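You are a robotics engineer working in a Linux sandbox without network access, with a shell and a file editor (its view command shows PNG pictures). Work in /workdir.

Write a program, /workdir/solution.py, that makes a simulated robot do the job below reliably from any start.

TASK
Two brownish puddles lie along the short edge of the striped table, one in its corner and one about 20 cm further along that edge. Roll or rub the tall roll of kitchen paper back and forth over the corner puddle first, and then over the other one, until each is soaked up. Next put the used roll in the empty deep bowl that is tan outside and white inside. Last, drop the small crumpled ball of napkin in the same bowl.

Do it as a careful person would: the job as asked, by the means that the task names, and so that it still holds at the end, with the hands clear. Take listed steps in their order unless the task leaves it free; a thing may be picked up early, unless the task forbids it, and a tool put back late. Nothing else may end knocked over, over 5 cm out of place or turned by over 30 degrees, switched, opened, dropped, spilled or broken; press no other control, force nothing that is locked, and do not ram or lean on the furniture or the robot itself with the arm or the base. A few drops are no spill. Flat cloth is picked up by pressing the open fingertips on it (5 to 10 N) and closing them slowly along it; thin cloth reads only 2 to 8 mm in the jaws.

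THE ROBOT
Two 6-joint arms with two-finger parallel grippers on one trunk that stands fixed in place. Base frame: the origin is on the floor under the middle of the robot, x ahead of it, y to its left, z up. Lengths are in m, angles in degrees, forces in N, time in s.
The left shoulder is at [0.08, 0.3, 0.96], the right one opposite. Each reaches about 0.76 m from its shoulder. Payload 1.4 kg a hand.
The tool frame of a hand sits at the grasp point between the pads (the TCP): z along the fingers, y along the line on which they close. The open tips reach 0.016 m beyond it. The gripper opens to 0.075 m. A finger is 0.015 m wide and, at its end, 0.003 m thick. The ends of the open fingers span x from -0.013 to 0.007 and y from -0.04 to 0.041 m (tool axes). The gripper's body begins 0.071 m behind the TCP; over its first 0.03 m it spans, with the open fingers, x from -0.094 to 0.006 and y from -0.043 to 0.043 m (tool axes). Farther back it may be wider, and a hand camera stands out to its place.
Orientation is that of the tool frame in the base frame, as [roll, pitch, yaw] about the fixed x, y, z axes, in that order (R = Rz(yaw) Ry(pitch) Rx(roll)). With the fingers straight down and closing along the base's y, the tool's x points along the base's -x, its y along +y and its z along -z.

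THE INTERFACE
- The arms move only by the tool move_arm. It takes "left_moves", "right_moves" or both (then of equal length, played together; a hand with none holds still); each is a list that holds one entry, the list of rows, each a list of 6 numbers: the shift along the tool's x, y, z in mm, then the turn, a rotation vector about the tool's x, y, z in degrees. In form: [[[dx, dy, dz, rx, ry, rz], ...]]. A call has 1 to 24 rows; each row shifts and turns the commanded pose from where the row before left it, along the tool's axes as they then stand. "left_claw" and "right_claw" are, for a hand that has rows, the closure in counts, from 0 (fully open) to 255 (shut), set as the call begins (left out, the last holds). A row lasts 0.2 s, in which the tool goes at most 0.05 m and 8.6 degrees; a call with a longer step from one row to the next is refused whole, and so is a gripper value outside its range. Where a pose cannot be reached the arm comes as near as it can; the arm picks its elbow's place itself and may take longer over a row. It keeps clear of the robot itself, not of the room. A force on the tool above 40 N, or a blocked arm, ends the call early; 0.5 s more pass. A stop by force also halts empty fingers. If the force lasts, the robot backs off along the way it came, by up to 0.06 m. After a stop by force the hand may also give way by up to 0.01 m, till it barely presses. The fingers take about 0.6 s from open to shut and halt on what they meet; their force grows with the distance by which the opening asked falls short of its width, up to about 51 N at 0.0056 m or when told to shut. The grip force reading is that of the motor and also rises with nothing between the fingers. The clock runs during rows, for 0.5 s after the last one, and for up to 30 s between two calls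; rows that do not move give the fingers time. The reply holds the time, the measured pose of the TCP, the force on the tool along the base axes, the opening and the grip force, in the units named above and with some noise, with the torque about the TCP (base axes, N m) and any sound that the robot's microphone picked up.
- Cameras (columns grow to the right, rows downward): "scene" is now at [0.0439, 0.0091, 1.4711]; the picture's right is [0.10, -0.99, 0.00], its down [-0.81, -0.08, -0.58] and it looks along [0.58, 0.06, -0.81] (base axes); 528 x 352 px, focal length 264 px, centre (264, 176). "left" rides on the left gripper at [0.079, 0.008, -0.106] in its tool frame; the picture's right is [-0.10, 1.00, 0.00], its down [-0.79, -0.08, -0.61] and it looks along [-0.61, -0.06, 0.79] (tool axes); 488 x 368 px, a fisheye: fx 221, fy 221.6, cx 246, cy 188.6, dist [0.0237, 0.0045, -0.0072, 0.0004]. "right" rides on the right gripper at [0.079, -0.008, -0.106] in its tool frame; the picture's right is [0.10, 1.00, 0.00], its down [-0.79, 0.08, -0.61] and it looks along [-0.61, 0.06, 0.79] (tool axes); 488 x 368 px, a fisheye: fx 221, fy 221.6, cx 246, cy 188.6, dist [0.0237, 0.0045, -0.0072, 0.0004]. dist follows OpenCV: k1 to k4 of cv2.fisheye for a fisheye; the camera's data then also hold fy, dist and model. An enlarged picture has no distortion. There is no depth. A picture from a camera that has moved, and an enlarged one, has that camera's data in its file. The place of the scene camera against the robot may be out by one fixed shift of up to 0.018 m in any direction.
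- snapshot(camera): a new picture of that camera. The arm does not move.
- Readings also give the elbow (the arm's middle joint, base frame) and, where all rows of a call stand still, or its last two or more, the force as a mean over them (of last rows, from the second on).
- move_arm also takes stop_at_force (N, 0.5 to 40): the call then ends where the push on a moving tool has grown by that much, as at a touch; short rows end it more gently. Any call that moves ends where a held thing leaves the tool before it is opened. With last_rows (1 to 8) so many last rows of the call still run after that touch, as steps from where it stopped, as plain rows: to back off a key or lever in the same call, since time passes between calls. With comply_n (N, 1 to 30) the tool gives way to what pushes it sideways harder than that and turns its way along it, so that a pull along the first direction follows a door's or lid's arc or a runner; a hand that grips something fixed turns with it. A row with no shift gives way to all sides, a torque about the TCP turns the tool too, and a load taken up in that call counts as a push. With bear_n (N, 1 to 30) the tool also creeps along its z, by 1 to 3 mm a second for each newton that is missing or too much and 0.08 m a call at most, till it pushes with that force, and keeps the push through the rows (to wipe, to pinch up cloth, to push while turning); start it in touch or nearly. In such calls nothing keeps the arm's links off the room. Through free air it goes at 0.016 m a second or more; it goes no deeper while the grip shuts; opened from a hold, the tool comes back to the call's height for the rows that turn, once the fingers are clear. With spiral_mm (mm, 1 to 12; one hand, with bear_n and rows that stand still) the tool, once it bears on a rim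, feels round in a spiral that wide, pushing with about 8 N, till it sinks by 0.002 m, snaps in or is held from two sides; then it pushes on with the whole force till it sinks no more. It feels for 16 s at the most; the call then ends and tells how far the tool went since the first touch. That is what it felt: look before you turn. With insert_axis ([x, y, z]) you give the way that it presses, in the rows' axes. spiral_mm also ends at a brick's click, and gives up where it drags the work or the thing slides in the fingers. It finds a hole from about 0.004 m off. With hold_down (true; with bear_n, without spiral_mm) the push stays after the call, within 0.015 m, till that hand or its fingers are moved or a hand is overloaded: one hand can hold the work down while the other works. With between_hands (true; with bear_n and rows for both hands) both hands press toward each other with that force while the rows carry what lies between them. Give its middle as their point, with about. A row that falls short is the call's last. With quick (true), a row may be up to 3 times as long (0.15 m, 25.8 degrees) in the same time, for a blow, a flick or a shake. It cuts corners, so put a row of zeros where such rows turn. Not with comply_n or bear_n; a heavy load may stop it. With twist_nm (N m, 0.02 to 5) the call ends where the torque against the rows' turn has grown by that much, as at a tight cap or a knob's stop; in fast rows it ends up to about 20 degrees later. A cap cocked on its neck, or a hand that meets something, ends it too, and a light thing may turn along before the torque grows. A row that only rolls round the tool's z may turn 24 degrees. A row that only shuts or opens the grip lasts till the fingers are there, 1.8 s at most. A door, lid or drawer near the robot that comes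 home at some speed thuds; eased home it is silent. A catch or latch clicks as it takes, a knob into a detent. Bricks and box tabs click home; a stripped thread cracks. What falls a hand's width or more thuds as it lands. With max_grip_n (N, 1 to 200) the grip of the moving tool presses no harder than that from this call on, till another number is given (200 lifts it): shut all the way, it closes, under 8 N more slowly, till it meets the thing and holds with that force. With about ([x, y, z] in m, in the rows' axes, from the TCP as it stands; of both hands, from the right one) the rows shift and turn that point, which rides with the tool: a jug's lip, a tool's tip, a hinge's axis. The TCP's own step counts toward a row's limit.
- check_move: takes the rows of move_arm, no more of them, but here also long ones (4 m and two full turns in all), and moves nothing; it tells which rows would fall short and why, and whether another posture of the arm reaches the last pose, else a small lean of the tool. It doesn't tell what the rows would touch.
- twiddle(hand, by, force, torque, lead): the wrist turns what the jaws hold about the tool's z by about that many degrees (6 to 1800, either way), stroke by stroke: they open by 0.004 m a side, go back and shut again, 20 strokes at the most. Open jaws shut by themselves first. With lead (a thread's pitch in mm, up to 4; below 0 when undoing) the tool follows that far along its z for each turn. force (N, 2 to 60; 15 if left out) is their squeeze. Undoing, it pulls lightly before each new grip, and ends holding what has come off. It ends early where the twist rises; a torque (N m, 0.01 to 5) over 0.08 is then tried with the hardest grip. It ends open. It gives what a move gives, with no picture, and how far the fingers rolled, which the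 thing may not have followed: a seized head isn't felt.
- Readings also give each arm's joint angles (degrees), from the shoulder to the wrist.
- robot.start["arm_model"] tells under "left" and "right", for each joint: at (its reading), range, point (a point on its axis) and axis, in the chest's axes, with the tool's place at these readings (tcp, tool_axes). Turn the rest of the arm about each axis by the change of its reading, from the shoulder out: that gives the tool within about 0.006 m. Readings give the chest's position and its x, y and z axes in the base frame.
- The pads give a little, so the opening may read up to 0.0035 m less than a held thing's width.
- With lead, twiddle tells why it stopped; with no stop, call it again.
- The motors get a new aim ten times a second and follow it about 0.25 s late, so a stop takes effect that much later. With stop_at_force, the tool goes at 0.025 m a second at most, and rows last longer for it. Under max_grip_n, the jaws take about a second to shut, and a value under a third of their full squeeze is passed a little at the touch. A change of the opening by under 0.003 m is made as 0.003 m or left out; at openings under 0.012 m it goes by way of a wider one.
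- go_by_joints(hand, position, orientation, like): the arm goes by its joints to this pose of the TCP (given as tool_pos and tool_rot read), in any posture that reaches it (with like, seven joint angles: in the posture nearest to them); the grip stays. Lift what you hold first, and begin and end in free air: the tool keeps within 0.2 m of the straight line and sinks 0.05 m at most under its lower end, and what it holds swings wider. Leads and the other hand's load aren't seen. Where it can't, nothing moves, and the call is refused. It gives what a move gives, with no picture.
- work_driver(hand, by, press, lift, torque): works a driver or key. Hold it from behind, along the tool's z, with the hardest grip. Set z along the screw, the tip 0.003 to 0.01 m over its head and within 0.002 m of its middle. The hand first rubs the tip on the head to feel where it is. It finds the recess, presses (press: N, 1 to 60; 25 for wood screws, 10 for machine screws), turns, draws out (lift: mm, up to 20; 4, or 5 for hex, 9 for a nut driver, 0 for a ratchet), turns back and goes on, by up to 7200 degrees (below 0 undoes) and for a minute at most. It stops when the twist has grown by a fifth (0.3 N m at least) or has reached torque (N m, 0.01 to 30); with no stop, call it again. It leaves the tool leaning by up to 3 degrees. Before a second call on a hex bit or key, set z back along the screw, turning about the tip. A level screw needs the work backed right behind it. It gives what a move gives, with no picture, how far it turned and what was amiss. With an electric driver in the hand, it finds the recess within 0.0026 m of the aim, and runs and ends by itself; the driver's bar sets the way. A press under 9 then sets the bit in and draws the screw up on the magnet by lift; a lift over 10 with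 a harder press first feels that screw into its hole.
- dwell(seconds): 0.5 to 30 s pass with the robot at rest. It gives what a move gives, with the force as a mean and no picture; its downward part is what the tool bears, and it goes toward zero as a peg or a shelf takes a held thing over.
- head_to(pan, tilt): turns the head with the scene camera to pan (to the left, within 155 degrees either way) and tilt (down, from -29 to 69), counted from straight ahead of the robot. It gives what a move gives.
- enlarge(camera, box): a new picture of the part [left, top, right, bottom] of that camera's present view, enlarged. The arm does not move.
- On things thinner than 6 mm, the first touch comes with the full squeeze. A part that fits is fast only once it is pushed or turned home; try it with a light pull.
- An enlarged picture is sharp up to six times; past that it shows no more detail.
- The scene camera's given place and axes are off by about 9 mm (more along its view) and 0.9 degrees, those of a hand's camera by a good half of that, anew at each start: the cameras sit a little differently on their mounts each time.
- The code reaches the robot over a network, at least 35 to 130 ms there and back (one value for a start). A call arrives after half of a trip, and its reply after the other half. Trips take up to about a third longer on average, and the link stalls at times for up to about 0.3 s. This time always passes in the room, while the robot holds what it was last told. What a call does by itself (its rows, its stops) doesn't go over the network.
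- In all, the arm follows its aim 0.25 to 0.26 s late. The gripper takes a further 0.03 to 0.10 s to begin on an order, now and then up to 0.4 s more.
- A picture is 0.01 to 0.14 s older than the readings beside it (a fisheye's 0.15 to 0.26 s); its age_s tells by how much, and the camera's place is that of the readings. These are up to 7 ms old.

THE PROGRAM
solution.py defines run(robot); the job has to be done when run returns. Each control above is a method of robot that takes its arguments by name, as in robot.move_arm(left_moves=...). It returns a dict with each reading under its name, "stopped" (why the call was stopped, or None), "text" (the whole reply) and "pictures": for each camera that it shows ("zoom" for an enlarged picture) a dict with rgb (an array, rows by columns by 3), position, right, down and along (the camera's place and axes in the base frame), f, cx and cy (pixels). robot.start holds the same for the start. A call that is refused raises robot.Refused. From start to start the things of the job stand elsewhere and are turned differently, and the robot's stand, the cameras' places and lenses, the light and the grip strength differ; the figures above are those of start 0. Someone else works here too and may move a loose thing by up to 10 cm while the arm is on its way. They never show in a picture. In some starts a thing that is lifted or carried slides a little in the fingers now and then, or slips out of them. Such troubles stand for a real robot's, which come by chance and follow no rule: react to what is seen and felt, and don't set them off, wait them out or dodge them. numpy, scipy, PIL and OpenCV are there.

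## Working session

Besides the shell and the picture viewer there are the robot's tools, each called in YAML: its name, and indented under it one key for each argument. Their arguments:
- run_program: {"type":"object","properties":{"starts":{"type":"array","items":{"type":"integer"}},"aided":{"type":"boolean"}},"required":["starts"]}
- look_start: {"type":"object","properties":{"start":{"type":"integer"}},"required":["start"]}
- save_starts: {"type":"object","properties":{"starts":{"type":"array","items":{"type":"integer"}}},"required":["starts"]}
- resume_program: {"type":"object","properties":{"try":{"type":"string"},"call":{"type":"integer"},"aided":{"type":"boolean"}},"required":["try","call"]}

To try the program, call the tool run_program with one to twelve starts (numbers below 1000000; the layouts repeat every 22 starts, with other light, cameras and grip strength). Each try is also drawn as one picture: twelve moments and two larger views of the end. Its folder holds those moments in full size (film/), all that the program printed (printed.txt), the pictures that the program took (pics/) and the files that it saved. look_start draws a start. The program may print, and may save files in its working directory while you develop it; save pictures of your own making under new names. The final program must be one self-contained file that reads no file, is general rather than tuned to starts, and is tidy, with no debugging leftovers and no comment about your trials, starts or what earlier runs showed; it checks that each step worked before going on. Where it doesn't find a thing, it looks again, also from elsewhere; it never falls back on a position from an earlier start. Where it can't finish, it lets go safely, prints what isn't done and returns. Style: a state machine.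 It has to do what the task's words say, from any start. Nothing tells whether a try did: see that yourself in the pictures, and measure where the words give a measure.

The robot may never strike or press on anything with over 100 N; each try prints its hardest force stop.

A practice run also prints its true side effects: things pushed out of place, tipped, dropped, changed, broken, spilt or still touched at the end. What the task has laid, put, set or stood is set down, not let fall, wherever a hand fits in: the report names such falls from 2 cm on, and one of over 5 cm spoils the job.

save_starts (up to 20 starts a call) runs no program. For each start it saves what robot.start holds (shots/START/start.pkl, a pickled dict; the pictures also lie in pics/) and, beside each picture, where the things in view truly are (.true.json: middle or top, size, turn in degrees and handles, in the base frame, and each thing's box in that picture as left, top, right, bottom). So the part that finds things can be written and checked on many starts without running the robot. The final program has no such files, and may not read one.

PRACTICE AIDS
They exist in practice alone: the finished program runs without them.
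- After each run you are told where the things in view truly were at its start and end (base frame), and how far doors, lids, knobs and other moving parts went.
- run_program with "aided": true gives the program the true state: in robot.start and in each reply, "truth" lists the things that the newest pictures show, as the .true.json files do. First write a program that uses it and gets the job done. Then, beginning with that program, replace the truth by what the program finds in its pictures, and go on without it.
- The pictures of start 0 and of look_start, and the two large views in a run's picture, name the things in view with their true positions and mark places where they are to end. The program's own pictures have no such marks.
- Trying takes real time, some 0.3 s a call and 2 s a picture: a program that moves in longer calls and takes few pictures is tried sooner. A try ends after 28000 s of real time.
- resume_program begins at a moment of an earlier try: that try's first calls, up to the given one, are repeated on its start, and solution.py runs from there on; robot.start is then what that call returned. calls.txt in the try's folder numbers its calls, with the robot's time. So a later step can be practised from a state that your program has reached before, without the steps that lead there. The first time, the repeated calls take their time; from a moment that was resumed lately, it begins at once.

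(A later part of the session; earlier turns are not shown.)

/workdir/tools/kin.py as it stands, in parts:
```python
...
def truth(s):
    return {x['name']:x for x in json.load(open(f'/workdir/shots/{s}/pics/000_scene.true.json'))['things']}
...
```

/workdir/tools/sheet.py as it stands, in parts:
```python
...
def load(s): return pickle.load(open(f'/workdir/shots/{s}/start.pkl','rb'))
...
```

```bash
cd /workdir; ls; ls src tools runs; cat src/core.py
```

```text
__pycache__
pics
runs
shots
solution.py
src
start0
tools
view
runs:
002_start1
004_start0
005_start0
006_start0
006_start1
006_start10
006_start2
006_start3
006_start4
006_start5
006_start6
006_start7
006_start8
006_start9
007_start0
008_start0
009_start0
010_start0
010_start17
010_start2
010_start24
010_start6

src:
core.py
dev.py
exp1.py
exp2.py
exp3.py
exp4.py
rollfit.py

tools:
build.sh
fingers.py
kin.py
mont.py
sheet.py
t1.py
t2.py
t3.py
t4.py
import cv2
import numpy as np
from scipy.ndimage import map_coordinates
from scipy.optimize import least_squares, minimize
from scipy.spatial.transform import Rotation

UP = np.array([0.0, 0.0, 1.0])
TABLE_Z = 0.85
ROLL_RADIUS, ROLL_LENGTH, CORE_RADIUS = 0.034, 0.198, 0.016


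def unit(v):
    v = np.asarray(v, float)
    return v / np.linalg.norm(v, axis=-1, keepdims=True)


def turn(rotvec_deg):
    return Rotation.from_rotvec(np.asarray(rotvec_deg, float), degrees=True).as_matrix()


def turn_of(matrix):
    return Rotation.from_matrix(matrix).as_rotvec(degrees=True)


def tool_frame(yaw, pitch, roll=0.0):
    """Tool axes for fingers that head along yaw and point pitch degrees below level."""
    level = np.array([[0.0, 0.0, 1.0], [0.0, 1.0, 0.0], [-1.0, 0.0, 0.0]])
    return turn([0, 0, yaw]) @ turn([0, pitch, 0]) @ level @ turn([0, 0, roll])


def grid(*axes):
    return np.stack(np.meshgrid(*axes, indexing="ij"), -1).reshape(-1, len(axes))


class View:
    """One picture with its camera's geometry."""

    def __init__(self, picture):
        self.rgb = np.asarray(picture["rgb"], np.float32)
        self.origin = np.array(picture["position"], float)
        self.axes = np.column_stack([picture["right"], picture["down"], picture["along"]])
        self.focal = np.array([picture["f"], picture.get("fy", picture["f"])], float)
        self.centre = np.array([picture["cx"], picture["cy"]], float) - 0.5
        self.dist = picture["dist"] if picture.get("model") == "fisheye" else None
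        self.smooth = cv2.GaussianBlur(self.rgb, (0, 0), 0.8)

    def _bend(self, angle):
        a2 = angle * angle
        k = self.dist
        return 1 + a2 * (k[0] + a2 * (k[1] + a2 * (k[2] + a2 * k[3])))

    def project(self, points):
        local = (np.asarray(points) - self.origin) @ self.axes
        if self.dist is None:
            scale = 1 / np.maximum(local[..., 2], 1e-3)
        else:
            radius = np.maximum(np.hypot(local[..., 0], local[..., 1]), 1e-9)
            angle = np.arctan2(radius, local[..., 2])
            scale = angle * self._bend(np.minimum(angle, 1.6)) / radius
        return self.centre + self.focal * local[..., :2] * scale[..., None]

    def rays(self, pixels):
        flat = (np.asarray(pixels, float) - self.centre) / self.focal
        if self.dist is None:
            local = np.concatenate([flat, np.ones_like(flat[..., :1])], -1)
        else:
            radius = np.maximum(np.linalg.norm(flat, axis=-1, keepdims=True), 1e-9)
            angle = radius
            for _ in range(6):
                angle = radius / self._bend(angle)
            local = np.concatenate([flat / radius * np.sin(angle), np.cos(angle)], -1)
        return unit(local @ self.axes.T)

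    def on_level(self, pixels, z):
        rays = self.rays(pixels)
        return self.origin + rays * ((z - self.origin[2]) / rays[..., 2:])

    def shows(self, pixels, margin=2):
        height, width = self.rgb.shape[:2]
        inside = ((pixels >= margin) & (pixels <= np.array([width, height]) - 1 - margin)).all(-1)
        if self.dist is not None:
            inside &= np.linalg.norm(pixels - self.centre, axis=-1) < 0.49 * width
        return inside

    def colours(self, pixels, image=None):
        image = self.smooth if image is None else image
        flat = np.asarray(pixels, np.float32).reshape(-1, 2)
        count = len(flat)
        padded = np.zeros((-(-count // 1024) * 1024, 2), np.float32)
        padded[:count] = flat
        found = cv2.remap(image, padded.reshape(-1, 1024, 2), None, cv2.INTER_LINEAR,
                          borderMode=cv2.BORDER_REPLICATE)
        return found.reshape((-1,) + image.shape[2:])[:count].reshape(np.shape(pixels)[:-1] + image.shape[2:])

    def outline(self, points, outward):
        """Pixels of outline points, and unit pixel steps that lead out of the thing there."""
        pixels = self.project(points)
        return pixels, unit(self.project(points + 1e-3 * outward) - pixels)


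def finger_outline():
    """Points on the open fingers' edges as the hand camera sees them, with tangents (tool frame)."""
    edges = (([[-7.4, 37.5, 13], [-24.4, 37.5, -10], [-40, 37.5, -35]], 8, 1),
             ([[7.8, 39.3, 12], [7.8, 44, -14.9], [7.8, 56.9, -46]], 8, -1),
             ([[5.1, 38.3, 16], [5.1, 39.2, 16]], 2, -1))
    points, tangents = [], []
    for side in (-1, 1):
        for corners, count, sense in edges:
            corners = np.array(corners) * [1, side, 1] / 1000
            for a, b in zip(corners[:-1], corners[1:]):
                points += [a + (b - a) * (i + 0.5) / count for i in range(count)]
                tangents += [unit(b - a) * side * sense] * count
    return np.array(points), np.array(tangents)


def camera_shift(sightings):
    """How far a hand camera sits from its given place (tool frame), from pictures of the open fingers."""
    points, tangents = finger_outline()

    def score(shifts, reach):
        total = 0
        for view, position, axes in sightings:
            pixels = view.project(position + points @ axes.T)
            along = unit(view.project(position + (points + 1e-3 * tangents) @ axes.T) - pixels)
            out = reach * np.column_stack([-along[:, 1], along[:, 0]])
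            moved = view.project(position + (points - shifts[:, None]) @ axes.T)
            light = view.smooth.max(2) + 10
            total = total + np.tanh(3 * np.log(view.colours(moved + out, light)
                                               / view.colours(moved - out, light))).mean(1)
        return total / len(sightings)

    shifts = grid(np.arange(-15, 16, 1.5), np.arange(-10, 11, 1.0), np.arange(-18, 19, 1.5)) / 1000
    best = shifts[np.argmax(score(shifts, 2.0))]
    shifts = best + grid(*[np.arange(-2, 2.1, 0.25)] * 3) / 1000
    scores = score(shifts, 0.6)
    return shifts[scores >= np.quantile(scores, 0.995)].mean(0)


class Arm:
    """One arm: keeps track of its commanded pose and turns poses into rows."""

    def __init__(self, robot, side):
        self.robot, self.side = robot, side
        self.read(robot.start)
        self.aim, self.aim_axes = self.position, self.axes
        model = robot.start["arm_model"][side]
        chest = np.array(robot.start["chest position"])
        joints = [0, 1, 3, 4, 5, 6]
        self.home = np.array(model["at"])[joints]
        self.limits = np.array(model["range"], float)[joints]
        self.limits[2, 0] = 16.0
        self.pivots = np.array(model["point"])[joints] + chest
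        self.pivot_axes = unit(np.array(model["axis"])[joints])
        self.home_tcp = np.array(model["tcp"]) + chest
        self.home_axes = Rotation.from_matrix(np.array(model["tool_axes"]).T).as_matrix()
        self.shift = np.zeros(3)

    def read(self, reply):
        self.reply = reply
        self.position = np.array(reply[self.side + "_tool_pos"])
        self.axes = Rotation.from_euler("xyz", reply[self.side + "_tool_rot"], degrees=True).as_matrix()
        self.force = np.array(reply[self.side + "_ft_force"])
        self.gap = reply[self.side + "_finger_gap"]

    def heading(self, point):
        """Yaw of the arm's plane when it reaches for a point."""
        way = np.asarray(point)[:2] - self.pivots[0, :2]
        return float(np.degrees(np.arctan2(way[1], way[0])))

    def forward(self, angles):
        rotation, offset, pivots, axes = np.eye(3), np.zeros(3), [], []
        turns = turn(self.pivot_axes * (angles - self.home)[:, None])
        for pivot, axis, step in zip(self.pivots, self.pivot_axes, turns):
            pivots.append(rotation @ pivot + offset)
            axes.append(rotation @ axis)
            offset = offset + rotation @ (pivot - step @ pivot)
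            rotation = rotation @ step
        return rotation @ self.home_tcp + offset, rotation @ self.home_axes, np.array(pivots), np.array(axes)

    def reaches(self, position, axes):
        angles = np.array([0.0, 30.0, 90.0, 0.0, 90.0, 0.0])
        for _ in range(40):
            tcp, tool, pivots, pivot_axes = self.forward(angles)
            error = np.r_[position - tcp, 0.2 * np.radians(turn_of(axes @ tool.T))]
            if np.linalg.norm(error) < 5e-4:
                return True
            jacobian = np.vstack([np.cross(pivot_axes, tcp - pivots).T, 0.2 * pivot_axes.T])
            step = jacobian.T @ np.linalg.solve(jacobian @ jacobian.T + 1e-4 * np.eye(6), error)
            step *= min(1.0, 0.4 / np.abs(step).max())
            angles = np.clip(angles + np.degrees(step), *self.limits.T)
        return False

    def follow(self, poses, step=0.035, angle=7.0, claw=None, **options):
        """Commands the tool through poses on straight lines; returns why it was stopped, or None."""
        rows = []
        position, axes = self.aim, self.aim_axes
        for goal, goal_axes in poses:
            way, swing = np.asarray(goal) - position, turn_of(axes.T @ goal_axes)
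            count = max(1, int(np.ceil(max(np.linalg.norm(way) / step, np.linalg.norm(swing) / angle))))
            for _ in range(count):
                row = np.r_[1000 * axes.T @ way, swing] / count
                position, axes = position + way / count, axes @ turn(swing / count)
                rows.append((row.tolist(), position, axes))
        if claw is not None:
            options[self.side + "_claw"] = int(claw)
        for first in range(0, len(rows), 24):
            part = rows[first:first + 24]
            options[self.side + "_moves"] = [[row for row, _, _ in part]]
            self.read(self.robot.move_arm(**options))
            if self.reply["stopped"] or "short" in self.reply["text"]:
                print([l for l in self.reply["text"].split("\n") if "short" in l], self.reply["stopped"])
                self.aim, self.aim_axes = self.position, self.axes
                return self.reply["stopped"] or "out of reach"
            _, self.aim, self.aim_axes = part[-1]
        return None

    def move(self, position, axes=None, **options):
        return self.follow([(position, self.aim_axes if axes is None else axes)], **options)

    def settle(self, position, axes, tolerance=0.001, tries=3):
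        """Makes up for the soft joints till the measured pose is the wanted one."""
        for _ in range(tries):
            miss = position - self.position
            if np.linalg.norm(miss) < tolerance:
                break
            self.move(self.aim + 0.9 * miss, axes)

    def grip(self, claw, **options):
        return self.follow([(self.aim, self.aim_axes)] * 4, claw=claw, **options)

    def look(self):
        view = View(self.robot.snapshot(camera=self.side)["pictures"][self.side])
        view.origin = view.origin + self.axes @ self.shift
        return view
```

```bash
cd /workdir; cat src/rollfit.py src/dev.py src/exp4.py; cat tools/build.sh tools/mont.py tools/sheet.py tools/kin.py
```

```text
def across(axes):
    """Two unit vectors square to each of the given ones."""
    first = unit(np.cross(axes, [0.13, 0.99, 0.05]))
    return first, np.cross(axes, first)


def saturate(value, knee):
    return value / (value + knee)


def contrast(a, b):
    return np.linalg.norm(a - b, axis=-1) / (np.maximum(a, b).mean(-1) + 25)


def roll_outline(origin, centres, axes):
    """The edges of rolls as seen from origin: points, outward directions and weights."""
    centres, axes = centres[:, None], axes[:, None]
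    to_camera = origin - centres
    height = (to_camera * axes).sum(-1, keepdims=True)
    front = to_camera - height * axes
    distance = np.maximum(np.linalg.norm(front, axis=-1, keepdims=True), 1.05 * ROLL_RADIUS)
    front = unit(front)
    side = np.cross(axes, front)
    graze = np.arccos(ROLL_RADIUS / distance)
    along = np.array([-0.96, -0.9, -0.84, -0.7, -0.5, -0.3, -0.1, 0.1, 0.3, 0.5, 0.7, 0.84, 0.9, 0.96])
    points, outward, weights = [], [], []
    for sign in (-1, 1):
        normal = front * np.cos(graze) + sign * side * np.sin(graze)
        points.append(centres + ROLL_RADIUS * normal + axes * along[:, None] * ROLL_LENGTH / 2)
        outward.append(np.broadcast_to(normal, points[-1].shape))
        weights.append(np.where(np.abs(along) > 0.8, 1.5, 1.0))
    for sign in (-1, 1):
        face_shown = sign * height > ROLL_LENGTH / 2
        steps = np.linspace(-0.92, 0.92, 12)[:, None]
        angle = np.where(face_shown, np.pi + steps * (np.pi - graze), steps * graze)
        normal = front * np.cos(angle) + side * np.sin(angle)
        rim = centres + ROLL_RADIUS * normal + sign * axes * ROLL_LENGTH / 2
        square = unit(np.cross(np.cross(axes, normal), rim - origin))
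        points.append(rim)
        outward.append(square * np.sign((square * (normal + sign * axes)).sum(-1, keepdims=True)))
        weights.append(np.ones(12))
    return np.concatenate(points, 1), np.concatenate(outward, 1), np.concatenate(weights)


def paper_map(view):
    """From 0 to 1: how much each pixel looks like plain paper."""
    rgb = view.smooth + 8
    top, low = rgb.max(2), rgb.min(2)
    warm = np.clip((rgb[..., 0] / rgb[..., 2] - 0.85) / 0.1, 0, 1)
    return (np.clip((top - 55) / 25, 0, 1) * np.clip((0.55 - (top - low) / top) / 0.12, 0, 1) * warm).astype(np.float32)


def roll_scores(view, paper, centres, axes, reach):
    points, outward, weights = roll_outline(view.origin, centres, axes)
    pixels, out = view.outline(points, outward)
    outside, inside, deeper = (view.colours(pixels + k * out) for k in (reach, -reach, -2 * reach - 1.5))
    is_paper = view.colours(pixels - reach * out, paper)
    edge = saturate(contrast(inside, outside), 0.25) - saturate(contrast(inside, deeper), 0.25)
    return ((edge * is_paper + 0.15 * (is_paper - 1)) * view.shows(pixels)) @ weights / weights.sum()


def search(score, size, rounds=9, count=1500, seed=0):
    """Cross-entropy search over parameters that are standard normal beforehand."""
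    random = np.random.default_rng(seed)
    samples = random.normal(size=(6 * count, size))
    for step in range(rounds):
        values = score(samples, step / (rounds - 1))
        order = np.argsort(-values)[:40]
        elite, best = samples[order], values[order[0]]
        spread = np.linalg.cholesky(np.cov(elite.T) + 1e-6 * np.eye(size))
        samples = np.repeat(elite, count // 40, 0)
        samples = np.vstack([elite, samples + 0.6 * random.normal(size=samples.shape) @ spread.T])
    return elite[:8].mean(0), best


def fit_roll(view, centre, axis, pivot, spread, tilt):
    """The roll near a guess (spread in m, tilt in degrees about pivot): middle, axis and how well it fits."""
    paper = paper_map(view)
    first, second = across(axis)
    lever = (centre - pivot) @ axis

    def poses(x):
        axes = unit(axis + np.radians(tilt) * (x[:, 3:4] * first + x[:, 4:5] * second))
        return centre + spread * x[:, :3] + lever * (axes - axis), axes

    def score(x, progress):
        return roll_scores(view, paper, *poses(x), reach=4.0 - 2.8 * progress) - 0.004 * (x * x).sum(1)

    best, value = search(score, 5)
    centres, axes = poses(best[None])
    return centres[0], axes[0], value

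import pickle
def truth(robot_reply):
    return {t['name']: t for t in robot_reply['truth']}
def show(tag, arm):
    print(f"{tag:14s} t={arm.reply['time_s']} stop={arm.reply['stopped']} p={arm.position.round(4)} err={((arm.position-arm.aim)*1000).round(1)} rot={turn_of(arm.axes@arm.aim_axes.T).round(1)} F={arm.force} gap={arm.gap} gf={arm.reply[arm.side+'_finger_force']}", arm.reply.get('sound',''))
def zoom_at(robot, P, k, c=None):
    c = c or View(robot.snapshot(camera='scene')['pictures']['scene'])
    u, v = c.project(P)
    w, h = 528/k, 352/k
    l = np.clip(u-w/2, 0, 528-w); t = np.clip(v-h/2, 0, 352-h)
    return robot.enlarge(camera='scene', box=[int(l), int(t), int(l+w), int(t+h)])
def tr(arm, name='kitchen roll'):
    t = truth(arm.robot.snapshot(camera='scene')).get(name); print('     true', t and {k: v for k, v in t.items() if k not in ('name', 'size')}); return t
def grasp(robot, arm, roll, pitch, height):
    yaw = arm.heading(roll); u = turn([0, 0, yaw])[:, 0]; R = tool_frame(yaw, pitch)
    g = np.r_[roll[:2], TABLE_Z+height]; c, ax = roll, UP
    sg = [(View(robot.start['pictures']['left']), np.array(robot.start['left_tool_pos']), Rotation.from_euler('xyz', robot.start['left_tool_rot'], degrees=True).as_matrix())]
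    arm.shift = camera_shift(sg)
    for d in (0.12, 0.06, 0.05):
        arm.move(g-u*d, R); arm.settle(g-u*d, R); arm.move(arm.aim); pass
        c, ax, val = fit_roll(arm.look(), c, ax, arm.position, 0.012, 4)
        g = c+ax*(height-ROLL_LENGTH/2)
        y = unit(R[:, 1]-ax*(ax@R[:, 1])); z = unit(R[:, 2]-y*(y@R[:, 2])); R = np.column_stack([np.cross(y, z), y, z])
    arm.settle(g-u*0.045, R)
    arm.move(arm.aim+u*0.055, step=0.008)
    arm.grip(255); show('shut', arm)
    return arm.axes.T@(c-arm.position), arm.axes.T@ax
def run(robot):
    T = truth(robot.start); arm = Arm(robot, 'left')
    roll = np.array(T['kitchen roll']['centre'])
    arm.move([0.36, 0.3, 1.05], tool_frame(0, 55))
    robot.head_to(pan=8, tilt=48)
    c, ax = grasp(robot, arm, roll, 12, 0.15)
    robot.snapshot(camera='scene')
    log = []
    def rec():
        t = truth(arm.reply).get('kitchen roll'); log.append((np.array(arm.reply['left_joint angles']), arm.position, arm.axes, arm.aim, t, arm.force))
    rec()
    for k in range(3): arm.move(arm.aim+[0, 0, 0.02]); rec(); arm.move(arm.aim); rec()
    rng = np.random.default_rng(1); n = 0
    while n < 30:
        r, h = rng.uniform(0.3, 0.76), rng.uniform(-40, 15)
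        p = np.array([0.06+r*np.cos(np.radians(h)), 0.3+r*np.sin(np.radians(h)), rng.uniform(1.06, 1.14)])
        if p[1] < 0.05: p[2] = max(p[2], 1.17)
        R = tool_frame(h+rng.uniform(-25, 25)*(n % 2), rng.uniform(-5, 60), rng.uniform(-30, 30)*(n % 2))
        if not (arm.reaches(p, R) and arm.reaches(p+[0.02, 0, 0.01], R)): continue
        if min(p[1], arm.aim[1]) < 0.05 and arm.aim[2] < 1.15: arm.move([0.48, 0.2, 1.17], tool_frame(-15, 20))
        if arm.aim[1] < 0.05 and p[2] < 1.15: arm.move([0.48, 0.2, 1.17], tool_frame(-15, 20))
        arm.move(p, R); arm.move(p, R); rec(); n += 1
    pickle.dump((dict(robot.start), c, ax, log), open('data.pkl', 'wb'))
#!/bin/bash
cd /workdir/src; cat "$@" > /workdir/solution.py; python3 -m py_compile /workdir/solution.py
import cv2,sys,numpy as np,os
def mont(fs,out,cols=3,scale=1.0):
    ims=[]
    for f in fs:
        im=cv2.imread(f) if isinstance(f,str) else f
        im=cv2.resize(im,None,fx=scale,fy=scale,interpolation=cv2.INTER_AREA if scale<1 else cv2.INTER_CUBIC)
        if isinstance(f,str): cv2.putText(im,os.path.basename(f)[:-4],(3,14),0,0.5,(0,255,255),1)
        ims.append(im)
    h=max(i.shape[0] for i in ims);w=max(i.shape[1] for i in ims)
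    rows=(len(ims)+cols-1)//cols
    S=np.zeros((rows*h,cols*w,3),np.uint8)
    for k,i in enumerate(ims): S[k//cols*h:k//cols*h+i.shape[0],k%cols*w:k%cols*w+i.shape[1]]=i
    cv2.imwrite(out,S)
if __name__=='__main__':
    mont(sys.argv[3:],'/workdir/view/m.png',int(sys.argv[1]),float(sys.argv[2]))
import pickle, sys, numpy as np, cv2
def load(s): return pickle.load(open(f'/workdir/shots/{s}/start.pkl','rb'))
if __name__=='__main__':
    for name,ss in (('a',range(0,9)),('b',range(9,18)),('c',range(18,27))):
        ims=[]
        for s in ss:
            im=load(s)['pictures']['scene']['rgb'][:,:,::-1].copy()
            cv2.putText(im,str(s),(5,340),0,1,(0,255,255),2); ims.append(im)
        cv2.imwrite(f'/workdir/view/sheet_{name}.png',np.vstack([np.hstack(ims[i:i+3]) for i in (0,3,6)]))
import numpy as np, pickle, json
from scipy.spatial.transform import Rotation as Rot
class Kin:
    def __init__(s, m, chest=(0,0,0.96)):
        idx=[0,1,3,4,5,6]
        s.at=np.array(m['at'])[idx]; s.rng=np.array(m['range'])[idx]
        s.pt=np.array(m['point'])[idx]+chest; s.ax=np.array(m['axis'])[idx]
        s.ax/=np.linalg.norm(s.ax,axis=1)[:,None]
        s.tcp=np.array(m['tcp'])+chest; s.R=Rot.from_matrix(np.array(m['tool_axes']).T).as_matrix()
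    def fk(s,q):
        R=np.eye(3);t=np.zeros(3);pts=[];axs=[]
        for i in range(6):
            pts.append(R@s.pt[i]+t);axs.append(R@s.ax[i])
            Ri=Rot.from_rotvec(s.ax[i]*np.radians(q[i]-s.at[i])).as_matrix()
            t=R@(s.pt[i]-Ri@s.pt[i])+t;R=R@Ri
        return R@s.tcp+t,R@s.R,np.array(pts),np.array(axs)
    def ik(s,p,R,q0=None):
        q=np.array(s.at if q0 is None else q0,float)
        for it in range(100):
            pp,RR,pts,axs=s.fk(q)
            e=np.r_[p-pp,0.2*Rot.from_matrix(R@RR.T).as_rotvec()]
            if np.linalg.norm(e)<1e-4:break
            J=np.vstack([np.cross(axs,pp-pts).T,0.2*axs.T])
            dq=J.T@np.linalg.solve(J@J.T+1e-4*np.eye(6),e)
            dq*=min(1,0.3/np.abs(dq).max())
            lo=s.rng[:,0].copy();lo[2]=14
            q=np.clip(q+np.degrees(dq),lo,s.rng[:,1])
        return q,np.linalg.norm(e)
def frame(yaw,pitch,roll=0):
    # pitch 0 = fingers level, 90 = down
    R0=np.array([[0,0,1],[0,1,0],[-1,0,0.]])
    return Rot.from_euler('ZY',[yaw,pitch],degrees=True).as_matrix()@R0@Rot.from_euler('z',roll,degrees=True).as_matrix()
def truth(s):
    return {x['name']:x for x in json.load(open(f'/workdir/shots/{s}/pics/000_scene.true.json'))['things']}
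if __name__=='__main__':
    d=pickle.load(open('/workdir/shots/0/start.pkl','rb'))
    K={h:Kin(d['arm_model'][h]) for h in('left','right')}
    print(frame(0,90).round(2))
    for s in range(22):
        T=truth(s);o=f'{s:2d} '
        for name,z,hands in(('kitchen roll',1.01,['left']),('crumpled napkin',0.87,['left','right'])):
            c=np.array(T[name]['centre']);c[2]=z
            for h in hands:
                v=c[:2]-K[h].pt[0][:2];yaw=np.degrees(np.arctan2(v[1],v[0]))
                ok=[p for p in range(-10,91,5) if K[h].ik(c,frame(yaw,p))[1]<1e-3]
                b=np.array(T['enamel bowl']['centre'][:2])-c[:2];u=v/np.linalg.norm(v)
                o+=f"| {name[:4]} {h[0]} r={np.linalg.norm(v):.3f} yaw={yaw:4.0f} pitch {min(ok) if ok else None}..{max(ok) if ok else None} bowl({b@u:.2f},{u[0]*b[1]-u[1]*b[0]:.2f})"
        print(o)
    for p in ([0.41,0.23],[0.41,0.04],[0.46,0.23],[0.51,0.13],[0.51,-0.06]):
      for z in (0.885,1.0):
        c=np.r_[p,z];v=c[:2]-K['left'].pt[0][:2];yaw=np.degrees(np.arctan2(v[1],v[0]))
        ok=[q for q in range(-10,121,5) if K['left'].ik(c,frame(yaw,q))[1]<1e-3];print(c,min(ok),max(ok))
    for s in range(22):
      for z in (1.0,1.1):
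        c=np.array(truth(s)['enamel bowl']['centre']);c[2]=z
        v=c[:2]-K['left'].pt[0][:2];yaw=np.degrees(np.arctan2(v[1],v[0]))
        ok=[q for q in range(-10,121,5) if K['left'].ik(c,frame(yaw,q))[1]<1e-3];print(s,c,np.linalg.norm(v).round(3),ok[:1],ok[-1:],end=' ')
      print()
```

View /workdir/start0/pics/000_scene.png

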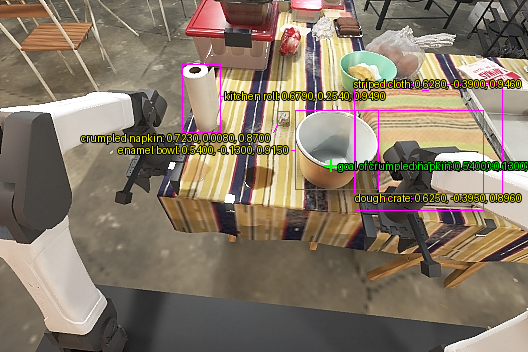

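View /workdir/view/sheet_a.png

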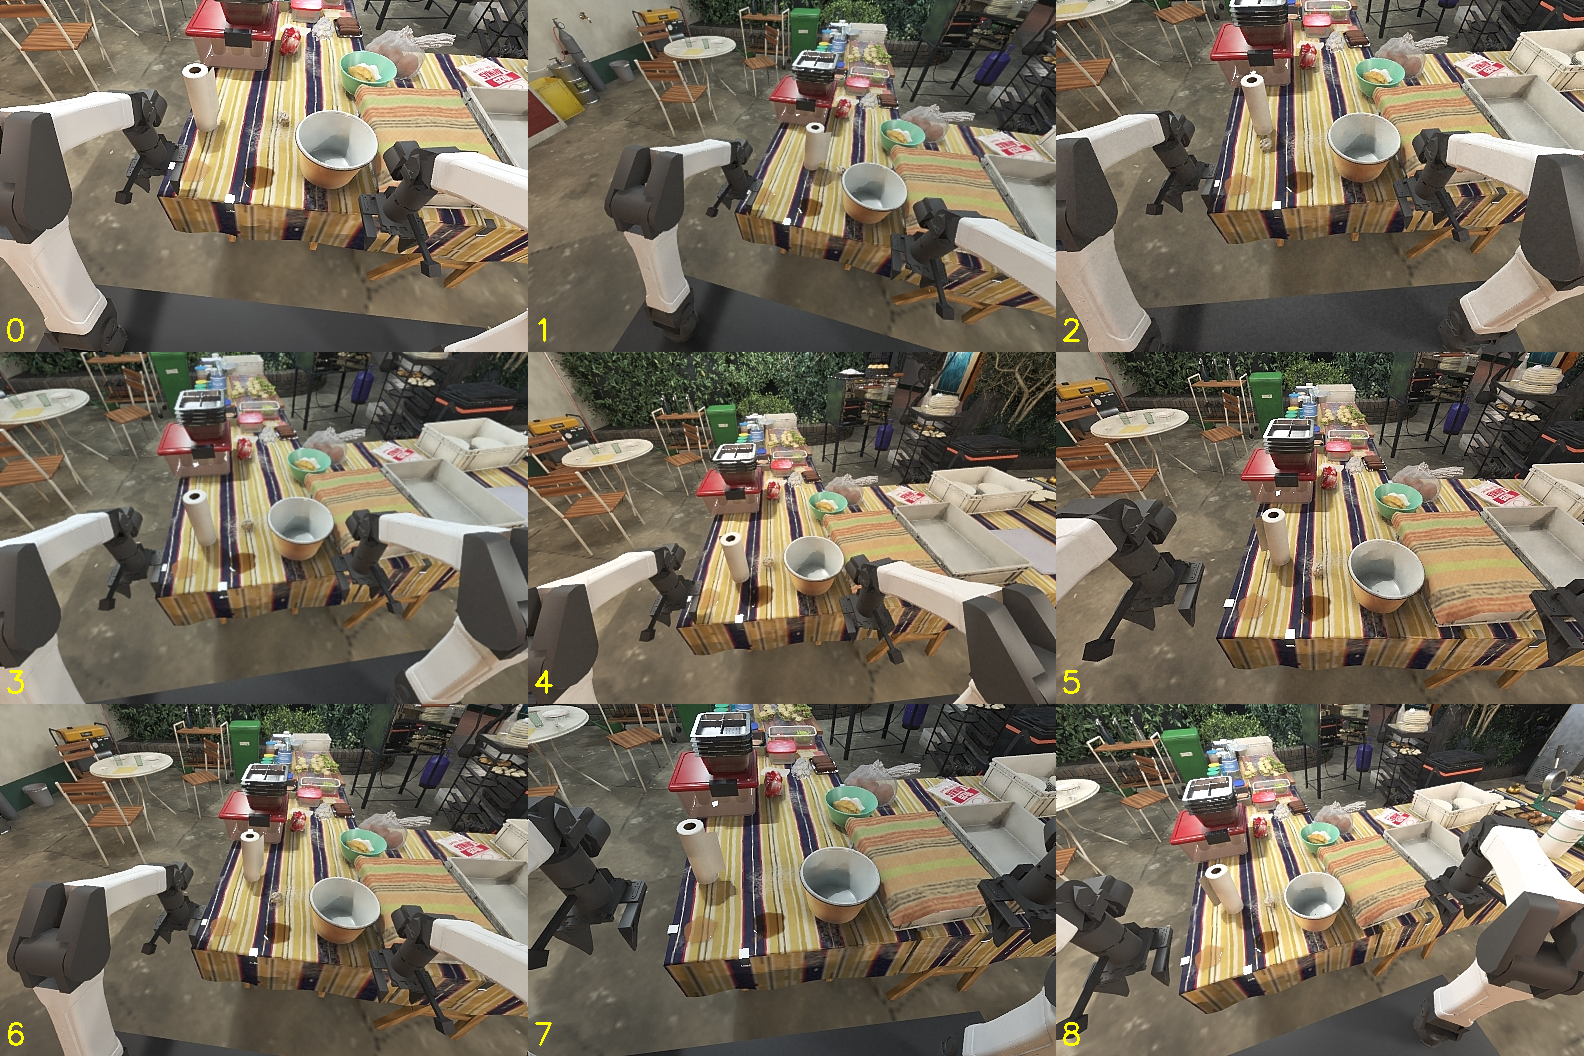

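```bash
cd /workdir; python3 - <<'E'
import sys; sys.path.insert(0,'tools')
from kin import *
for s in range(22):
    T=truth(s)
    r=T['kitchen roll'];n=T.get('crumpled napkin');b=T['enamel bowl']
    f=lambda t:(np.round(t['centre'][:2],3).tolist(), t.get('turn', t.get('yaw')))
    print(s,f(r),f(n),f(b))
print(json.dumps(truth(0),indent=0)[:2500])
E
ls runs/010_start0 runs/010_start0/* | head -40
```

```text
0 ([0.679, 0.254], 12.0) ([0.723, 0.008], -10.0) ([0.54, -0.13], -90.0)
1 ([0.709, 0.099], -30.0) ([0.691, -0.03], -158.0) ([0.54, -0.13], -90.0)
2 ([0.733, 0.137], 65.0) ([0.639, 0.122], -43.0) ([0.54, -0.18], -90.0)
3 ([0.604, 0.133], 99.0) ([0.641, -0.016], 104.0) ([0.54, -0.18], -90.0)
4 ([0.581, 0.142], 99.0) ([0.626, 0.034], 95.0) ([0.54, -0.13], -90.0)
5 ([0.625, 0.139], 132.0) ([0.563, 0.007], 159.0) ([0.49, -0.18], -90.0)
6 ([0.751, 0.14], 3.0) ([0.629, 0.028], -52.0) ([0.54, -0.18], -90.0)
7 ([0.635, 0.199], -46.0) ([0.623, -0.13], -84.0) ([0.49, -0.18], -90.0)
8 ([0.623, 0.163], 138.0) ([0.592, 0.028], 19.0) ([0.49, -0.13], -90.0)
9 ([0.78, 0.105], -36.0) ([0.698, -0.006], -132.0) ([0.59, -0.18], -90.0)
10 ([0.793, 0.126], -104.0) ([0.758, -0.059], 177.0) ([0.59, -0.13], -90.0)
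11 ([0.795, 0.103], 114.0) ([0.76, -0.161], -115.0) ([0.59, -0.23], -90.0)
12 ([0.727, 0.164], -162.0) ([0.752, -0.033], 48.0) ([0.59, -0.23], -90.0)
13 ([0.707, 0.211], 4.0) ([0.63, 0.036], 146.0) ([0.49, -0.13], -90.0)
14 ([0.68, 0.052], -60.0) ([0.761, 0.044], -89.0) ([0.59, -0.18], -90.0)
15 ([0.68, 0.068], -152.0) ([0.672, -0.03], -34.0) ([0.49, -0.18], -90.0)
16 ([0.675, 0.088], 101.0) ([0.586, 0.041], 69.0) ([0.54, -0.18], -90.0)
17 ([0.709, -0.011], 28.0) ([0.692, -0.106], -149.0) ([0.54, -0.23], -90.0)
18 ([0.707, -0.007], 112.0) ([0.685, -0.12], -133.0) ([0.54, -0.23], -90.0)
19 ([0.797, 0.124], 96.0) ([0.681, 0.05], 42.0) ([0.59, -0.13], -90.0)
20 ([0.648, 0.204], -54.0) ([0.667, 0.086], -169.0) ([0.54, -0.13], -90.0)
21 ([0.728, -0.027], -171.0) ([0.637, -0.01], 86.0) ([0.59, -0.18], -90.0)
{
"kitchen roll": {
"name": "kitchen roll",
"centre": [
0.679,
0.254,
0.949
],
"size": [
0.068,
0.068,
0.198
],
"yaw": 12.0,
"tilt": 0,
"foot_top_z": [
0.85,
1.048
],
"box": [
182,
64,
220,
132
]
},
"enamel bowl": {
"name": "enamel bowl",
"centre": [
0.54,
-0.13,
0.915
],
"size": [
0.2,
0.195,
0.13
],
"yaw": -90.0,
"tilt": 0,
"foot_top_z": [
0.85,
0.98
],
"box": [
295,
110,
378,
189
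]
},
"crumpled napkin": {
"name": "crumpled napkin",
"centre": [
0.723,
0.008,
0.87
],
"size": [
0.05,
0.04,
0.04
],
"yaw": -10.0,
"tilt": 0,
"foot_top_z": [
0.85,
0.89
],
"box": [
277,
111,
289,
125
]
},
"dough crate": {
"name": "dough crate",
"centre": [
0.625,
-0.395,
0.896
],
"size": [
0.276,
0.366,
0.092
],
"yaw": -86.0,
"tilt": 0,
"foot_top_z": [
0.85,
0.942
],
"box": [
355,
110,
483,
210
]
},
"dough crate lid": {
"name": "dough crate lid",
"centre": [
0.625,
-0.395,
0.945
],
"size": [
0.29,
0.38,
0.006
],
"yaw": -86.0,
"tilt": 0,
"foot_top_z": [
0.942,
0.948
]
},
"striped cloth": {
"name": "striped cloth",
"centre": [
0.628,
-0.39,
0.946
],
"corners": [
[
0.843,
-0.539,
0.928
],
[
0.816,
-0.224,
0.925
],
[
0.397,
-0.237,
0.933
],
[
0.433,
-0.57,
0.925
]
],
"top_z": 0.951,
"own_corners": [
[
0.397,
-0.237,
0.933
],
[
0.433,
-0.57,
0.925
],
[
0.843,
-0.539,
0.928
],
[
0.814,
-0.223,
0.908
]
],
"lies_open": 0.92,
"box": [
354,
84,
502,
193
]
}
}
runs/010_start0/calls.txt
runs/010_start0/data.pkl
runs/010_start0/film.png
runs/010_start0/printed.txt
runs/010_start0/solution.py

runs/010_start0:
calls.txt
data.pkl
film
film.png
pics
printed.txt
solution.py

runs/010_start0/film:
00_0s.png
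01_11s.png
02_21s.png
03_27s.png
04_40s.png
05_52s.png
06_65s.png
07_76s.png
08_88s.png
09_94s.png
10_104s.png
11_112s.png

runs/010_start0/pics:
000_left.json
000_left.png
000_right.json
000_right.png
000_scene.json
000_scene.png
007_left.json
007_left.png
014_left.json
014_left.png
```

```bash
cd /workdir; python3 - <<'E'
import pickle,numpy as np
np.set_printoptions(precision=4,suppress=True,linewidth=200)
st,c,ax,log=pickle.load(open('runs/010_start0/data.pkl','rb'))
print(c,ax)
for l in log[:12]: print(l[0],l[1],l[4])
print(st['arm_model']['left'])
E
```

```text
[ 0.0554  0.0006 -0.0018] [-0.9901  0.0012 -0.1401]
[  4.6  39.4   0.   86.6 -24.6  90.4  -1.1] [0.706  0.2502 0.9779] {'name': 'kitchen roll', 'centre': [0.68, 0.254, 0.949], 'size': [0.068, 0.068, 0.198], 'yaw': 14.0, 'tilt': 0, 'foot_top_z': [0.85, 1.049]}
[  4.5  39.4   0.   84.8 -21.3  90.4  -1.1] [0.7065 0.251  0.979 ] {'name': 'kitchen roll', 'centre': [0.679, 0.254, 0.95], 'size': [0.068, 0.068, 0.198], 'yaw': 14.0, 'tilt': 2, 'foot_top_z': [0.85, 1.05]}
[  4.6  39.4   0.   84.8 -21.2  90.4  -1.1] [0.7064 0.2505 0.979 ] {'name': 'kitchen roll', 'centre': [0.679, 0.254, 0.95], 'size': [0.068, 0.068, 0.198], 'yaw': 14.0, 'tilt': 2, 'foot_top_z': [0.85, 1.05]}
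[  4.6  38.6   0.   82.7 -16.6  90.4  -1.1] [0.7047 0.2507 0.9865] {'name': 'kitchen roll', 'centre': [0.676, 0.254, 0.957], 'size': [0.068, 0.068, 0.198], 'yaw': 14.0, 'tilt': 3, 'foot_top_z': [0.856, 1.059]}
[  4.5  38.6   0.   82.6 -16.6  90.4  -1.1] [0.7048 0.2509 0.9869] {'name': 'kitchen roll', 'centre': [0.676, 0.254, 0.958], 'size': [0.068, 0.068, 0.198], 'yaw': 14.0, 'tilt': 3, 'foot_top_z': [0.857, 1.059]}
[  4.6  37.3   0.   79.7 -12.9  90.4  -1.1] [0.7057 0.2502 1.0101] {'name': 'kitchen roll', 'centre': [0.678, 0.254, 0.981], 'size': [0.068, 0.068, 0.198], 'yaw': 14.0, 'tilt': 3, 'foot_top_z': [0.88, 1.082]}
[  4.6  37.4   0.   79.7 -12.9  90.4  -1.1] [0.7058 0.2502 1.0101] {'name': 'kitchen roll', 'centre': [0.678, 0.254, 0.981], 'size': [0.068, 0.068, 0.198], 'yaw': 14.0, 'tilt': 3, 'foot_top_z': [0.88, 1.082]}
[-12.5  11.4   0.  103.1  -7.8  90.    0. ] [0.5845 0.4166 1.0605] {'name': 'kitchen roll', 'centre': [0.556, 0.416, 1.032], 'size': [0.068, 0.068, 0.198], 'yaw': 31.0, 'tilt': 5, 'foot_top_z': [0.93, 1.134]}
[ -6.   -9.1   0.  131.8 -27.2  85.5   5.2] [0.5104 0.3302 1.0723] {'name': 'kitchen roll', 'centre': [0.487, 0.328, 1.043], 'size': [0.068, 0.068, 0.198], 'yaw': 20.0, 'tilt': 9, 'foot_top_z': [0.939, 1.148]}
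[ 25.5 -14.8   0.  107.2  25.4  89.8  -0.1] [0.4133 0.1307 1.1138] {'name': 'kitchen roll', 'centre': [0.379, 0.139, 1.088], 'size': [0.068, 0.068, 0.198], 'yaw': -7.0, 'tilt': 16, 'foot_top_z': [0.982, 1.195]}
[  3.8 -23.1   0.  110.5  43.4  67.5 -38.9] [0.373  0.2411 1.0921] {'name': 'kitchen roll', 'centre': [0.349, 0.273, 1.073], 'size': [0.068, 0.068, 0.198], 'yaw': -16.0, 'tilt': 32, 'foot_top_z': [0.964, 1.182]}
[25.4 28.   0.  55.7 35.3 89.6 -0.1] [0.5739 0.0545 1.1245] {'name': 'kitchen roll', 'centre': [0.539, 0.064, 1.099], 'size': [0.068, 0.068, 0.198], 'yaw': -7.0, 'tilt': 18, 'foot_top_z': [0.992, 1.205]}
{'at': [0.25, 26.32, 0.0, 92.61, 61.7, 90.37, -0.23], 'range': [[-148.0, 173.0], [-88.0, 118.0], [0.0, 0.0], [2.0, 175.0], [-88.0, 88.0], [2.0, 178.0], [-118.0, 118.0]], 'point': [[0.06, 0.3, -0.0409], [0.08, 0.2999, 0.0], [0.08, 0.2999, 0.0], [0.197, 0.2994, 0.2366], [0.4405, 0.2983, 0.1707], [0.4792, 0.2982, 0.0962], [0.4393, 0.2986, 0.0614]], 'axis': [[0.0, 0.0, -1.0], [0.0043, 1.0, 0.0], [0.0, 0.0, 0.0], [0.0043, 1.0, 0.0], [0.0043, 1.0, 0.0], [0.9999, -0.0043, -0.0108], [0.0108, -0.0064, 0.9999]], 'slides': [False, False, False, False, False, False, False], 'tcp': [0.3939, 0.2998, -0.0691], 'tool_axes': [[-0.9999, 0.0084, 0.0108], [0.0085, 0.9999, 0.0063], [-0.0108, 0.0064, -0.9999]]}
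```

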